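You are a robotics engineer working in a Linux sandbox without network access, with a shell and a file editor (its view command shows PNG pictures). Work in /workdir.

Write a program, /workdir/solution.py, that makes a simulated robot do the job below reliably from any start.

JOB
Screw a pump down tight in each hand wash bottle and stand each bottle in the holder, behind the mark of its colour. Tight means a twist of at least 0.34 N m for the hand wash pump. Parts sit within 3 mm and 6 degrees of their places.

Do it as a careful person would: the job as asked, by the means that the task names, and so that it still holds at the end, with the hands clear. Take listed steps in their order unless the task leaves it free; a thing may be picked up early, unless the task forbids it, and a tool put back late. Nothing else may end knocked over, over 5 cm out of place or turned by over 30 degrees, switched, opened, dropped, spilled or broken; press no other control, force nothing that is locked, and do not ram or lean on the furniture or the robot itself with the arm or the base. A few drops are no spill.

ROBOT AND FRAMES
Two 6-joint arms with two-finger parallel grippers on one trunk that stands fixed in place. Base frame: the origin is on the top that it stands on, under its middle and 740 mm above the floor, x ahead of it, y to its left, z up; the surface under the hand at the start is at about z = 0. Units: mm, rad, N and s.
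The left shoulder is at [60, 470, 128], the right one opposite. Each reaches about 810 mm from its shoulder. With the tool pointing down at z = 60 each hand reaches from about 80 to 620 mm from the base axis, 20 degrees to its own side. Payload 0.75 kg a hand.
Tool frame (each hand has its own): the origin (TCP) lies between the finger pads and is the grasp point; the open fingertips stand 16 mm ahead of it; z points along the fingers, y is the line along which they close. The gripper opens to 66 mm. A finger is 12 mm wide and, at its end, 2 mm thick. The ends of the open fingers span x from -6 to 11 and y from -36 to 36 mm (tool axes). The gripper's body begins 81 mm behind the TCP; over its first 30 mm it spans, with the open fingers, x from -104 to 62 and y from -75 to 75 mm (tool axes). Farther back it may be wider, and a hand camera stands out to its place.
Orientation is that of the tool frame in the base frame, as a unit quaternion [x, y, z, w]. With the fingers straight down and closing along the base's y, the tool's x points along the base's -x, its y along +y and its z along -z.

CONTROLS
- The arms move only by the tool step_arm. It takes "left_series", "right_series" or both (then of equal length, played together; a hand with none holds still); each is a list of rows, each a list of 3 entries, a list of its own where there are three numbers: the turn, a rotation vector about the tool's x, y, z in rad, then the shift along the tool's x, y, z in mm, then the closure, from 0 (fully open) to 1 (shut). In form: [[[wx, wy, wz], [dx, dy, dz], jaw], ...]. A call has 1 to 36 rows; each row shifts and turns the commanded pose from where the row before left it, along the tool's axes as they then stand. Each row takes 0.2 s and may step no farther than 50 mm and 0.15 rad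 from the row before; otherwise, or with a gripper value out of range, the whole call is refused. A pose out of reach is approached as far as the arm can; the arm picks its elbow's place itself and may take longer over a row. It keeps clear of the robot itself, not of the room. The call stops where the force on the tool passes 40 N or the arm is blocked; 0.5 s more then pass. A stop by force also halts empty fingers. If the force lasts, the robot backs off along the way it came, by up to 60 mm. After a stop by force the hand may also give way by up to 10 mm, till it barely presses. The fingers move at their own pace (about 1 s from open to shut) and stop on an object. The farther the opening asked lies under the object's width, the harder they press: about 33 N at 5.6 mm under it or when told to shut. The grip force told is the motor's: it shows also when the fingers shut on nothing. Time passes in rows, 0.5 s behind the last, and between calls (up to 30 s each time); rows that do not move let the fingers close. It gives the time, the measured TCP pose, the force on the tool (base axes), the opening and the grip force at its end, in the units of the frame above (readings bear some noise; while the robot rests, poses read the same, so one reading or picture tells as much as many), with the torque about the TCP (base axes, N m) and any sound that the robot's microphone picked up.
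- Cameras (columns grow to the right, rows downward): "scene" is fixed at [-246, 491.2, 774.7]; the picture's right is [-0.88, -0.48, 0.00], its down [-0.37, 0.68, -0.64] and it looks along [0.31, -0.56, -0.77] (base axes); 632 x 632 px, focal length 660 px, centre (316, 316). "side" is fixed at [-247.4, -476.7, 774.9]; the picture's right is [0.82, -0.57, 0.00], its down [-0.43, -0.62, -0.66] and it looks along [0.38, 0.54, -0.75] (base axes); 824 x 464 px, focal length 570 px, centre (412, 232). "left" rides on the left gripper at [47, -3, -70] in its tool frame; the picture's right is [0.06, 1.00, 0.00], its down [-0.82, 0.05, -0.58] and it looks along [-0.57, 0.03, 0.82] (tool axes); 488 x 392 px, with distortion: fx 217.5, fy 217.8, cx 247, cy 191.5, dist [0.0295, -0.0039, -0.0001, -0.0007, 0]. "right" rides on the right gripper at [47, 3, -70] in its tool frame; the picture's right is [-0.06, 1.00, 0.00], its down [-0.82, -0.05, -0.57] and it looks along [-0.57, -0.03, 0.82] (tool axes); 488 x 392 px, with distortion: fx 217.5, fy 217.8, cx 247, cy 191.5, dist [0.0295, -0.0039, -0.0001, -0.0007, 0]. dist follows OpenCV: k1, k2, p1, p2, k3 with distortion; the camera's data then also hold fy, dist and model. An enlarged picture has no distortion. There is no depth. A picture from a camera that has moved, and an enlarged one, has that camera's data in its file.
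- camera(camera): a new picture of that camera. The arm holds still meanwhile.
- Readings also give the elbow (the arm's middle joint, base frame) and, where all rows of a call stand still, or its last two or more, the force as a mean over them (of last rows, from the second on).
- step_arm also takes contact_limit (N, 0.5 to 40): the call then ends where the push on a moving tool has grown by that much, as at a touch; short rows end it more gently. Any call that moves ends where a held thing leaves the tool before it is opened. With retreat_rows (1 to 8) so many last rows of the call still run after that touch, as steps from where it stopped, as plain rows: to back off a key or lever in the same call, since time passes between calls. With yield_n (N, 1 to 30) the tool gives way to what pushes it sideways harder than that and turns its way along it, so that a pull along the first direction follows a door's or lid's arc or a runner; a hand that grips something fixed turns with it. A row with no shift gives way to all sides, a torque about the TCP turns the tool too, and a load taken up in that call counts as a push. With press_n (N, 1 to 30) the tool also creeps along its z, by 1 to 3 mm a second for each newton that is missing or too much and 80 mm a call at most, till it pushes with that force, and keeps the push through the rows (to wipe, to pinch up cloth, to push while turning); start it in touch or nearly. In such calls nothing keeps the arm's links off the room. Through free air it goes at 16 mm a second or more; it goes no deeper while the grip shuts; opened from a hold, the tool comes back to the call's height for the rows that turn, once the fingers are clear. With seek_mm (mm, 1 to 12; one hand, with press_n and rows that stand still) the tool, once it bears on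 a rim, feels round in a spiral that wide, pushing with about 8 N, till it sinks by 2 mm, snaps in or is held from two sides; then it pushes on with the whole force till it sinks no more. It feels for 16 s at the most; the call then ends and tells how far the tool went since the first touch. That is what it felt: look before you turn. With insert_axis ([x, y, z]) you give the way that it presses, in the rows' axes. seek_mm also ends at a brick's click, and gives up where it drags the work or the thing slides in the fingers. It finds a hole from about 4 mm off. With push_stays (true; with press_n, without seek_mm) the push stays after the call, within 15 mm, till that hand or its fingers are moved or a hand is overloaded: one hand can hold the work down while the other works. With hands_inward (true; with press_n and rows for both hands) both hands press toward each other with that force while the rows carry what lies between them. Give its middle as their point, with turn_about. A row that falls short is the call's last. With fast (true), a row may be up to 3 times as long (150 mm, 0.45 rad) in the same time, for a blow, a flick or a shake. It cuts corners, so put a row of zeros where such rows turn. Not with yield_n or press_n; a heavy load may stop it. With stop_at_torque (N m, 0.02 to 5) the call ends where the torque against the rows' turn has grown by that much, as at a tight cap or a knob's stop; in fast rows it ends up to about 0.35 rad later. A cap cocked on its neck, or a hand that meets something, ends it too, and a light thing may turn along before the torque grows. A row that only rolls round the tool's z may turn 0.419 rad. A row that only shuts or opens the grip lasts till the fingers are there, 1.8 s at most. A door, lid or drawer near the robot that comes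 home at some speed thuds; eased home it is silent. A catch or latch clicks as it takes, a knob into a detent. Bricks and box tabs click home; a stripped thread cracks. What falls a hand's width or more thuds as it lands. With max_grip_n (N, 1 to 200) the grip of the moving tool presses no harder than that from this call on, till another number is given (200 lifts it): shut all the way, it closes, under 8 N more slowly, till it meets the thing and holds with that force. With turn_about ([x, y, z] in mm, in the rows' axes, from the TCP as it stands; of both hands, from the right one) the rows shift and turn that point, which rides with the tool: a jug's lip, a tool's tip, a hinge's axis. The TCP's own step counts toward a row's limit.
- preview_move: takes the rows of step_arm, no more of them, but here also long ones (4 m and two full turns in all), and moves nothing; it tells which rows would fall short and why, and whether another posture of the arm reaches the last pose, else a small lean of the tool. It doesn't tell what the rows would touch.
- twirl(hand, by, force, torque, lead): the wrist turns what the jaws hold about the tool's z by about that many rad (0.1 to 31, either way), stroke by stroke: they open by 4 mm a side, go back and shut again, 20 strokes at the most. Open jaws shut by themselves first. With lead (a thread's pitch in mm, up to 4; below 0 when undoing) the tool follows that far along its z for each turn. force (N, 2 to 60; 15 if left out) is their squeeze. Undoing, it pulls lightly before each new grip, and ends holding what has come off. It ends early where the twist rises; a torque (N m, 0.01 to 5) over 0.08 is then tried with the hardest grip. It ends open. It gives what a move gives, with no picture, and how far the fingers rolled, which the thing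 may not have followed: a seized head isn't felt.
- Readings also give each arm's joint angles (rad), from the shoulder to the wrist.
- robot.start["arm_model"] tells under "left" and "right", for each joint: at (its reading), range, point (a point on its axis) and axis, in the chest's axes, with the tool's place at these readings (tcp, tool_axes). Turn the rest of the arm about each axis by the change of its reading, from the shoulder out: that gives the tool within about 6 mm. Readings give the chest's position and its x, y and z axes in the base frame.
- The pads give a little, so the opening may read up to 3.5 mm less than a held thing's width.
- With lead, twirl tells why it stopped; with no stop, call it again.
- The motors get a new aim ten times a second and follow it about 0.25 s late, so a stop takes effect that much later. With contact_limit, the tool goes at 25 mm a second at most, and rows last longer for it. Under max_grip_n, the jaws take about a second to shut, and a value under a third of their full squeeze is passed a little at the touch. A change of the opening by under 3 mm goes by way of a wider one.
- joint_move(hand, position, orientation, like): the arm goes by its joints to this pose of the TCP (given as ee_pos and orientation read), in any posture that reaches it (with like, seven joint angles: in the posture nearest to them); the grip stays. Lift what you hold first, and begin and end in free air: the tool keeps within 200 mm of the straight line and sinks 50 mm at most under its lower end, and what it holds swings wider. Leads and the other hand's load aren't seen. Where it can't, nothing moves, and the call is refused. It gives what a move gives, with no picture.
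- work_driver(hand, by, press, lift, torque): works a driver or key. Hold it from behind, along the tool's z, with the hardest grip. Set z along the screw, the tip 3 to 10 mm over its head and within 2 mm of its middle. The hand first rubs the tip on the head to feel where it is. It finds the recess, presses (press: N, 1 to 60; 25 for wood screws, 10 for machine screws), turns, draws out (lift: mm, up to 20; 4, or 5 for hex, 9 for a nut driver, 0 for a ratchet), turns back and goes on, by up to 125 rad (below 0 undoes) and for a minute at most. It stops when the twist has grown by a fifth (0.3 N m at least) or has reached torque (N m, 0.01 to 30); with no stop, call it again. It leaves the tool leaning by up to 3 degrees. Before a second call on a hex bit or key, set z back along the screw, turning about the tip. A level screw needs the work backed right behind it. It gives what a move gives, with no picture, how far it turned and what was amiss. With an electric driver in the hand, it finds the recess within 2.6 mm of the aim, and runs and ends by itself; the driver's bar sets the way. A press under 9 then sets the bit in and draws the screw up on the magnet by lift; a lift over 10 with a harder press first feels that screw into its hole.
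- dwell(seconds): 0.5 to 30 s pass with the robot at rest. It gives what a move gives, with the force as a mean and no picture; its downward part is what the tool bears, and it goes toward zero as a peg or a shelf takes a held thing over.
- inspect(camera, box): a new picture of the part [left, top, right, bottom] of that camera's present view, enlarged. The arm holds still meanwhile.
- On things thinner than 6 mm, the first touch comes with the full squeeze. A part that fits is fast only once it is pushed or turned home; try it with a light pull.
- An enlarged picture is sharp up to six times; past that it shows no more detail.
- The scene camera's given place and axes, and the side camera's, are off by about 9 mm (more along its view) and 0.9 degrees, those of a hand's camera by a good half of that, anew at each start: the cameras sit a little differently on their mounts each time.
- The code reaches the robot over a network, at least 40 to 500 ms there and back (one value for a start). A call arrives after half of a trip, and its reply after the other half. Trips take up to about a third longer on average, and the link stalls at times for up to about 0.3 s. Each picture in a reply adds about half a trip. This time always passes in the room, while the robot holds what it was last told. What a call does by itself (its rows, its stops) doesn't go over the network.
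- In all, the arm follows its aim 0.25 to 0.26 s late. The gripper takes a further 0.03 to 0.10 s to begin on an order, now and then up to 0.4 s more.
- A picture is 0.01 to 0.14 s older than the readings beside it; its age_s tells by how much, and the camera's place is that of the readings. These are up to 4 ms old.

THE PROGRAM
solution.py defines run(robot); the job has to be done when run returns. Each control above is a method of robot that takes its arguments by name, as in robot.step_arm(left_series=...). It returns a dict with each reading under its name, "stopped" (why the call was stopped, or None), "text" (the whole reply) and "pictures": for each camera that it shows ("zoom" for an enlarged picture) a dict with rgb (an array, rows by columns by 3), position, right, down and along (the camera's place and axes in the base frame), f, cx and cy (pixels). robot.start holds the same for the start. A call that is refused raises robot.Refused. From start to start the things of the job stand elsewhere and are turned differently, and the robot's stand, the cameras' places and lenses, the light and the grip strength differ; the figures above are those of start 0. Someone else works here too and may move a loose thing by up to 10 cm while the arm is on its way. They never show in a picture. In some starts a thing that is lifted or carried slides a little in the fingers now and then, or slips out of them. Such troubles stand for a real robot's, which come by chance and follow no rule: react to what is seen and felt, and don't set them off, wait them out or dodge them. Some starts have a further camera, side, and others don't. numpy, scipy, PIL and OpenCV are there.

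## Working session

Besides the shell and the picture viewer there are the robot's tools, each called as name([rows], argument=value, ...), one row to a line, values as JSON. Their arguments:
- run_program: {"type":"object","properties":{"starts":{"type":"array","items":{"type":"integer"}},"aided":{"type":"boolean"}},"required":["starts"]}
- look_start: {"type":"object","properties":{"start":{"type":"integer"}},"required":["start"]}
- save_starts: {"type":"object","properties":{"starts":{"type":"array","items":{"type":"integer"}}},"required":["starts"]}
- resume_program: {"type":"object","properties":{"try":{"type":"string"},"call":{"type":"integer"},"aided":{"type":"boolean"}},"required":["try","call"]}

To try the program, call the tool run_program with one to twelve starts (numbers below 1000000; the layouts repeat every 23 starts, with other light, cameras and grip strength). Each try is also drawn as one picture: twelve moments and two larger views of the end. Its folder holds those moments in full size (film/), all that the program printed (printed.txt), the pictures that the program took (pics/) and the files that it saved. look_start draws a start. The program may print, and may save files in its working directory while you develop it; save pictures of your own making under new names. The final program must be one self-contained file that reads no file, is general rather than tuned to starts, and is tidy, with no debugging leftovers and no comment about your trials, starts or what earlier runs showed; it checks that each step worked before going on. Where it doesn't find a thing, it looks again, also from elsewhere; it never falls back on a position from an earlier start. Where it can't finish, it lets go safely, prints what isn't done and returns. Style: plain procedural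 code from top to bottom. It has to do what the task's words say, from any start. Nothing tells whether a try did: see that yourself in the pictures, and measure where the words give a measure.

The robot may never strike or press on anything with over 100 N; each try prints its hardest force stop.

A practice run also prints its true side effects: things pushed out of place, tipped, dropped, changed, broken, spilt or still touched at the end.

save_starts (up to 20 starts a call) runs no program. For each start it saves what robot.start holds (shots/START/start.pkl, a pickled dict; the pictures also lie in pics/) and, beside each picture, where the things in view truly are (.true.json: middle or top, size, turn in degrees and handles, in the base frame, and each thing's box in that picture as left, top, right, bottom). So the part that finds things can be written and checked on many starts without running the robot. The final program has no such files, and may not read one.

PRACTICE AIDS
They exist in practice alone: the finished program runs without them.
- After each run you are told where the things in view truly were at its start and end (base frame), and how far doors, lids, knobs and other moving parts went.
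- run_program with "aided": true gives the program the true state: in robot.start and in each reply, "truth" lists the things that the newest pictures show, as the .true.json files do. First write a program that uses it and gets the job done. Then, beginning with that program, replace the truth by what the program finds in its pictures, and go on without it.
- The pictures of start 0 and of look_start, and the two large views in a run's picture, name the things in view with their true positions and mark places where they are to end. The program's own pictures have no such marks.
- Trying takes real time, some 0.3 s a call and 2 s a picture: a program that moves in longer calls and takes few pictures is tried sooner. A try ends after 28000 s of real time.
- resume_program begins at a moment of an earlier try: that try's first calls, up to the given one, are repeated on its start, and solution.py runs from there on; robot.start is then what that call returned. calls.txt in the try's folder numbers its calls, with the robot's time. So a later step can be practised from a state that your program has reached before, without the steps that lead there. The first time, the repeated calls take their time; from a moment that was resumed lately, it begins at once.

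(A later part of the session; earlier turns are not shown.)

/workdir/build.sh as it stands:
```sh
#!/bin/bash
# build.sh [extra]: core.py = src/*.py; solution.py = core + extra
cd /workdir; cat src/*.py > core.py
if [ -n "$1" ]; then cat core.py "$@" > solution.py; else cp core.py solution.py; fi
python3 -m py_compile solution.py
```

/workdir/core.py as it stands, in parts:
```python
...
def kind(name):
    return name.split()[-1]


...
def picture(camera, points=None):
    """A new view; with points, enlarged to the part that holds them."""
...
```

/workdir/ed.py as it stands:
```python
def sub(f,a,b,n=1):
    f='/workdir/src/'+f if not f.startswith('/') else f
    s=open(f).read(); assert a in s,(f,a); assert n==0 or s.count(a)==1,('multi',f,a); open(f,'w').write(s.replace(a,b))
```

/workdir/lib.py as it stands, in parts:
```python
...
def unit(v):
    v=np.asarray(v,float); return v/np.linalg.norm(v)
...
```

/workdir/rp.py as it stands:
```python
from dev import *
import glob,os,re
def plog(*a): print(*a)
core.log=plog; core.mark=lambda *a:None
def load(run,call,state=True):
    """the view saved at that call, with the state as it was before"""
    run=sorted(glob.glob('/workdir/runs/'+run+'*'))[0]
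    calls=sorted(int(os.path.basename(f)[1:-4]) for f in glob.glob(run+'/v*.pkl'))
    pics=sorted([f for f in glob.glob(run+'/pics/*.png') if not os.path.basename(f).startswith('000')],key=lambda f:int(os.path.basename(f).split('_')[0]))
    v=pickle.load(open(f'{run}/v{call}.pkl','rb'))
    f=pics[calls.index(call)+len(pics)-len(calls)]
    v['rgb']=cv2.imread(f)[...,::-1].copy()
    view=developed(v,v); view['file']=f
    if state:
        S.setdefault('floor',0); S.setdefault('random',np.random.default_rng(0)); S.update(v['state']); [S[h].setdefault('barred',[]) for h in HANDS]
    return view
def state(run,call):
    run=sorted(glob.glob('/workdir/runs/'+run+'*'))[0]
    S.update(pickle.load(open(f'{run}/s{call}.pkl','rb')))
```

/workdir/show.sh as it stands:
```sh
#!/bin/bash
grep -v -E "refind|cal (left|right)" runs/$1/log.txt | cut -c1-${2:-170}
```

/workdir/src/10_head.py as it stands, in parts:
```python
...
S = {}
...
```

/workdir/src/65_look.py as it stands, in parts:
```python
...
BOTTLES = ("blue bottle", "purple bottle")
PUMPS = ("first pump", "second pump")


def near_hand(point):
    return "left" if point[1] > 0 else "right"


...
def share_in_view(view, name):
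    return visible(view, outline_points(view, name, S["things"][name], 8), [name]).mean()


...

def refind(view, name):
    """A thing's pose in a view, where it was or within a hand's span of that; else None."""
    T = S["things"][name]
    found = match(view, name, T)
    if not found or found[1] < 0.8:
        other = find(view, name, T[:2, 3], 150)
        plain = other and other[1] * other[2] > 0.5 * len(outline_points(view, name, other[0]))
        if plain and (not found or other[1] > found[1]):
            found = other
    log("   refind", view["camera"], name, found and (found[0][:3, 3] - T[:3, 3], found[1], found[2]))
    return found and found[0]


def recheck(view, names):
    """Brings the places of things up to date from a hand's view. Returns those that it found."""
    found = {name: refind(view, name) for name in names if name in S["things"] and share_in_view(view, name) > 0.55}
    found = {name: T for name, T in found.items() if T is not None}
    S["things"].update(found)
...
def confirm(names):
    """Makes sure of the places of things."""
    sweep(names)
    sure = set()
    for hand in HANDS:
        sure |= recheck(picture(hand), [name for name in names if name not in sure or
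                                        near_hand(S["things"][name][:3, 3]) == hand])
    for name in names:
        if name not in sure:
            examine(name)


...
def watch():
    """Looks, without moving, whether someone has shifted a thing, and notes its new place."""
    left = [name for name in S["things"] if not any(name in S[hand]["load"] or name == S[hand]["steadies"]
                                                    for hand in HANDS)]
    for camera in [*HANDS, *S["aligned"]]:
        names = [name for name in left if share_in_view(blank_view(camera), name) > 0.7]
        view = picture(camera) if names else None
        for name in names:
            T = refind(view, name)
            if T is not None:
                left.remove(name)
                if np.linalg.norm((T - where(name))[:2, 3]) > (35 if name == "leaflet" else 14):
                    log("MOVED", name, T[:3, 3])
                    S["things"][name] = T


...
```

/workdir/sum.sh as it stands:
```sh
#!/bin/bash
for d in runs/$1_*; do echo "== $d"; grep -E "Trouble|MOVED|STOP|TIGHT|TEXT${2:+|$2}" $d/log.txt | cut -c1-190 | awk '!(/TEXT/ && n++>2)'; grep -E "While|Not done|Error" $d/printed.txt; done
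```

run_program(starts=[24,101,102,103,104,105,106,107,108,109,110,111])

```text
start 24: the program ran to its end; ended at 1039 s after 519 calls; force stops 0; side effects: none; picture: runs/031_start24/film.png
truly, at the start (base frame, mm): bottle holder middle [229.0, 90.0, 14.0], turned 94.0 degrees; hand wash bottle middle [184.0, -84.0, 56.0], turned -143.0 degrees; hand wash bottle middle [28.0, 134.0, 56.0], turned -76.0 degrees; hand wash pump middle [106.0, 286.0, 11.0], turned -76.0 degrees; hand wash pump middle [175.0, -297.0, 11.0], turned -93.0 degrees; hand wash leaflet middle [456.0, 79.0, 133.0], turned -98.0 degrees
truly, at the end (base frame, mm): bottle holder middle [229.0, 90.0, 14.0], turned 94.0 degrees; hand wash bottle middle [224.0, 44.0, 64.0], turned 32.0 degrees; hand wash bottle middle [219.0, 139.0, 64.0], turned 146.0 degrees; hand wash pump middle [218.0, 153.0, 80.0], turned 94.0 degrees; hand wash pump middle [223.0, 58.0, 80.0], turned 94.0 degrees
Trouble: the holder has moved
Both pumps are tight and both bottles stand in the holder.

start 101: the program ran to its end; ended at 885 s after 487 calls; force stops 0; side effects: none; picture: runs/031_start101/film.png
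truly, at the start (base frame, mm): bottle holder middle [148.0, -38.0, 14.0], turned -65.0 degrees; hand wash bottle middle [-4.0, -211.0, 56.0], turned -95.0 degrees; hand wash bottle middle [67.0, 181.0, 56.0], turned 9.0 degrees; hand wash pump middle [196.0, 269.0, 11.0], turned -132.0 degrees; hand wash pump middle [240.0, -240.0, 11.0], turned -93.0 degrees; hand wash leaflet middle [399.0, 64.0, 133.0], turned -95.0 degrees
truly, at the end (base frame, mm): bottle holder middle [148.0, -38.0, 14.0], turned -65.0 degrees; hand wash bottle middle [132.0, 8.0, 64.0], turned -92.0 degrees; hand wash bottle middle [173.0, -79.0, 64.0], turned 73.0 degrees; hand wash pump middle [179.0, -92.0, 80.0], turned -65.0 degrees; hand wash pump middle [138.0, -4.0, 80.0], turned -65.0 degrees; hand wash leaflet middle [399.0, 64.0, 133.0], turned -95.0 degrees
Both pumps are tight and both bottles stand in the holder.

start 102: the program ran to its end; ended at 936 s after 501 calls; force stops 0; side effects: none; picture: runs/031_start102/film.png
truly, at the start (base frame, mm): bottle holder middle [185.0, 23.0, 14.0], turned -82.0 degrees; hand wash bottle middle [170.0, -152.0, 56.0], turned 174.0 degrees; hand wash bottle middle [15.0, 145.0, 56.0], turned -94.0 degrees; hand wash pump middle [130.0, 207.0, 11.0], turned -89.0 degrees; hand wash pump middle [144.0, -302.0, 11.0], turned -48.0 degrees; hand wash leaflet middle [381.0, 108.0, 133.0], turned -87.0 degrees
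truly, at the end (base frame, mm): bottle holder middle [185.0, 23.0, 14.0], turned -82.0 degrees; hand wash bottle middle [185.0, 70.0, 64.0], turned 64.0 degrees; hand wash bottle middle [197.0, -24.0, 64.0], turned -52.0 degrees; hand wash pump middle [199.0, -37.0, 80.0], turned -82.0 degrees; hand wash pump middle [187.0, 56.0, 80.0], turned -82.0 degrees; hand wash leaflet middle [381.0, 108.0, 133.0], turned -87.0 degrees
Both pumps are tight and both bottles stand in the holder.

start 103: the program ran to its end; ended at 1088 s after 510 calls; force stops 0; side effects: none; picture: runs/031_start103/film.png
truly, at the start (base frame, mm): bottle holder middle [205.0, -86.0, 14.0], turned 105.0 degrees; hand wash bottle middle [51.0, -137.0, 56.0], turned -60.0 degrees; hand wash bottle middle [150.0, 107.0, 56.0], turned -88.0 degrees; hand wash pump middle [206.0, 265.0, 11.0], turned -107.0 degrees; hand wash pump middle [123.0, -323.0, 11.0], turned -79.0 degrees; hand wash leaflet middle [439.0, -17.0, 133.0], turned -93.0 degrees
truly, at the end (base frame, mm): bottle holder middle [205.0, -86.0, 14.0], turned 105.0 degrees; hand wash bottle middle [209.0, -134.0, 64.0], turned 120.0 degrees; hand wash bottle middle [186.0, -42.0, 64.0], turned 131.0 degrees; hand wash pump middle [183.0, -28.0, 80.0], turned 105.0 degrees; hand wash pump middle [206.0, -121.0, 80.0], turned 104.0 degrees
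Both pumps are tight and both bottles stand in the holder.

start 104: the program ran to its end; ended at 780 s after 416 calls; force stops 0; side effects: none; picture: runs/031_start104/film.png
truly, at the start (base frame, mm): bottle holder middle [224.0, 81.0, 14.0], turned -107.0 degrees; hand wash bottle middle [71.0, -144.0, 56.0], turned 68.0 degrees; hand wash bottle middle [17.0, 196.0, 56.0], turned -54.0 degrees; hand wash pump middle [203.0, 307.0, 11.0], turned -113.0 degrees; hand wash pump middle [109.0, -269.0, 11.0], turned -79.0 degrees; hand wash leaflet middle [450.0, 130.0, 133.0], turned -93.0 degrees
truly, at the end (base frame, mm): bottle holder middle [224.0, 81.0, 14.0], turned -107.0 degrees; hand wash bottle middle [244.0, 127.0, 64.0], turned 39.0 degrees; hand wash bottle middle [213.0, 34.0, 64.0], turned -10.0 degrees; hand wash pump middle [209.0, 21.0, 80.0], turned -107.0 degrees; hand wash pump middle [240.0, 114.0, 80.0], turned -108.0 degrees; hand wash leaflet middle [450.0, 130.0, 133.0], turned -93.0 degrees
Both pumps are tight and both bottles stand in the holder.

start 105: the program ran to its end; ended at 942 s after 480 calls; force stops 0; side effects: none; picture: runs/031_start105/film.png
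truly, at the start (base frame, mm): bottle holder middle [201.0, 65.0, 14.0], turned -79.0 degrees; hand wash bottle middle [68.0, -103.0, 56.0], turned -157.0 degrees; hand wash bottle middle [156.0, 265.0, 56.0], turned -109.0 degrees; hand wash pump middle [277.0, 407.0, 11.0], turned -95.0 degrees; hand wash pump middle [131.0, -209.0, 11.0], turned -104.0 degrees; hand wash leaflet middle [464.0, 132.0, 133.0], turned -91.0 degrees
truly, at the end (base frame, mm): bottle holder middle [201.0, 65.0, 14.0], turned -79.0 degrees; hand wash bottle middle [197.0, 111.0, 64.0], turned 99.0 degrees; hand wash bottle middle [215.0, 20.0, 64.0], turned -75.0 degrees; hand wash pump middle [218.0, 7.0, 80.0], turned -79.0 degrees; hand wash pump middle [200.0, 98.0, 80.0], turned -78.0 degrees; hand wash leaflet middle [464.0, 132.0, 133.0], turned -91.0 degrees
Both pumps are tight and both bottles stand in the holder.

start 106: the program ran to its end; ended at 903 s after 493 calls; force stops 0; side effects: none; picture: runs/031_start106/film.png
truly, at the start (base frame, mm): bottle holder middle [227.0, 40.0, 14.0], turned -92.0 degrees; hand wash bottle middle [112.0, -96.0, 56.0], turned 3.0 degrees; hand wash bottle middle [58.0, 102.0, 56.0], turned 126.0 degrees; hand wash pump middle [213.0, 306.0, 11.0], turned -130.0 degrees; hand wash pump middle [100.0, -186.0, 11.0], turned -90.0 degrees; hand wash leaflet middle [420.0, -36.0, 133.0], turned -93.0 degrees
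truly, at the end (base frame, mm): bottle holder middle [227.0, 40.0, 14.0], turned -92.0 degrees; hand wash bottle middle [237.0, 87.0, 64.0], turned -83.0 degrees; hand wash bottle middle [234.0, -7.0, 64.0], turned 170.0 degrees; hand wash pump middle [234.0, -20.0, 80.0], turned -91.0 degrees; hand wash pump middle [236.0, 73.0, 80.0], turned -91.0 degrees
Trouble: the right arm was stopped while it held the blue bottle
Both pumps are tight and both bottles stand in the holder.

start 107: the program ran to its end; ended at 839 s after 433 calls; force stops 0; side effects: none; picture: runs/031_start107/film.png
truly, at the start (base frame, mm): bottle holder middle [193.0, 66.0, 14.0], turned -97.0 degrees; hand wash bottle middle [3.0, -124.0, 56.0], turned 160.0 degrees; hand wash bottle middle [20.0, 197.0, 56.0], turned 89.0 degrees; hand wash pump middle [84.0, 313.0, 11.0], turned -68.0 degrees; hand wash pump middle [164.0, -140.0, 11.0], turned -43.0 degrees; hand wash leaflet middle [430.0, 33.0, 133.0], turned -85.0 degrees
truly, at the end (base frame, mm): bottle holder middle [193.0, 66.0, 14.0], turned -97.0 degrees; hand wash bottle middle [205.0, 110.0, 64.0], turned 40.0 degrees; hand wash bottle middle [192.0, 20.0, 64.0], turned -141.0 degrees; hand wash pump middle [190.0, 7.0, 80.0], turned -98.0 degrees; hand wash pump middle [203.0, 97.0, 80.0], turned -98.0 degrees
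Both pumps are tight and both bottles stand in the holder.

start 108: the program ran to its end; ended at 874 s after 459 calls; force stops 0; side effects: none; picture: runs/031_start108/film.png
truly, at the start (base frame, mm): bottle holder middle [238.0, 42.0, 14.0], turned -96.0 degrees; hand wash bottle middle [135.0, -112.0, 56.0], turned -87.0 degrees; hand wash bottle middle [68.0, 179.0, 56.0], turned 95.0 degrees; hand wash pump middle [162.0, 285.0, 11.0], turned -71.0 degrees; hand wash pump middle [284.0, -237.0, 11.0], turned -68.0 degrees; hand wash leaflet middle [435.0, 90.0, 133.0], turned -96.0 degrees
truly, at the end (base frame, mm): bottle holder middle [238.0, 42.0, 14.0], turned -96.0 degrees; hand wash bottle middle [247.0, 88.0, 64.0], turned 152.0 degrees; hand wash bottle middle [239.0, -5.0, 64.0], turned 128.0 degrees; hand wash pump middle [237.0, -19.0, 80.0], turned -95.0 degrees; hand wash pump middle [245.0, 74.0, 80.0], turned -96.0 degrees; hand wash leaflet middle [435.0, 90.0, 133.0], turned -96.0 degrees
Both pumps are tight and both bottles stand in the holder.

start 109: the program ran to its end; ended at 823 s after 457 calls; force stops 0; side effects: none; picture: runs/031_start109/film.png
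truly, at the start (base frame, mm): bottle holder middle [213.0, 28.0, 14.0], turned -81.0 degrees; hand wash bottle middle [34.0, -206.0, 56.0], turned 93.0 degrees; hand wash bottle middle [92.0, 151.0, 56.0], turned -130.0 degrees; hand wash pump middle [227.0, 336.0, 11.0], turned -100.0 degrees; hand wash pump middle [306.0, -244.0, 11.0], turned -87.0 degrees; hand wash leaflet middle [473.0, 41.0, 133.0], turned -94.0 degrees
truly, at the end (base frame, mm): bottle holder middle [213.0, 28.0, 14.0], turned -81.0 degrees; hand wash bottle middle [211.0, 76.0, 64.0], turned 76.0 degrees; hand wash bottle middle [227.0, -19.0, 64.0], turned -83.0 degrees; hand wash pump middle [229.0, -33.0, 80.0], turned -82.0 degrees; hand wash pump middle [213.0, 63.0, 80.0], turned -82.0 degrees
Both pumps are tight and both bottles stand in the holder.

start 110: the program ran to its end; ended at 840 s after 475 calls; force stops 0; side effects: none; picture: runs/031_start110/film.png
truly, at the start (base frame, mm): bottle holder middle [157.0, 11.0, 14.0], turned -89.0 degrees; hand wash bottle middle [100.0, -147.0, 56.0], turned -121.0 degrees; hand wash bottle middle [189.0, 186.0, 56.0], turned -78.0 degrees; hand wash pump middle [135.0, 322.0, 11.0], turned -137.0 degrees; hand wash pump middle [229.0, -203.0, 11.0], turned -67.0 degrees; hand wash leaflet middle [467.0, -28.0, 133.0], turned -90.0 degrees
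truly, at the end (base frame, mm): bottle holder middle [157.0, 11.0, 14.0], turned -89.0 degrees; hand wash bottle middle [161.0, 58.0, 64.0], turned 140.0 degrees; hand wash bottle middle [163.0, -35.0, 64.0], turned 40.0 degrees; hand wash pump middle [163.0, -49.0, 80.0], turned -89.0 degrees; hand wash pump middle [161.0, 45.0, 80.0], turned -88.0 degrees
Both pumps are tight and both bottles stand in the holder.

start 111: the program ran to its end; ended at 1022 s after 520 calls; force stops 0; side effects: none; picture: runs/031_start111/film.png
truly, at the start (base frame, mm): bottle holder middle [194.0, 17.0, 14.0], turned -97.0 degrees; hand wash bottle middle [145.0, -133.0, 56.0], turned -102.0 degrees; hand wash bottle middle [227.0, 174.0, 56.0], turned 27.0 degrees; hand wash pump middle [66.0, 302.0, 11.0], turned -88.0 degrees; hand wash pump middle [99.0, -295.0, 11.0], turned -59.0 degrees; hand wash leaflet middle [412.0, 41.0, 133.0], turned -92.0 degrees
truly, at the end (base frame, mm): bottle holder middle [194.0, 17.0, 14.0], turned -97.0 degrees; hand wash bottle middle [206.0, 63.0, 64.0], turned 167.0 degrees; hand wash bottle middle [196.0, -30.0, 64.0], turned 148.0 degrees; hand wash pump middle [194.0, -43.0, 80.0], turned -97.0 degrees; hand wash pump middle [205.0, 49.0, 80.0], turned -97.0 degrees
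Both pumps are tight and both bottles stand in the holder.
```

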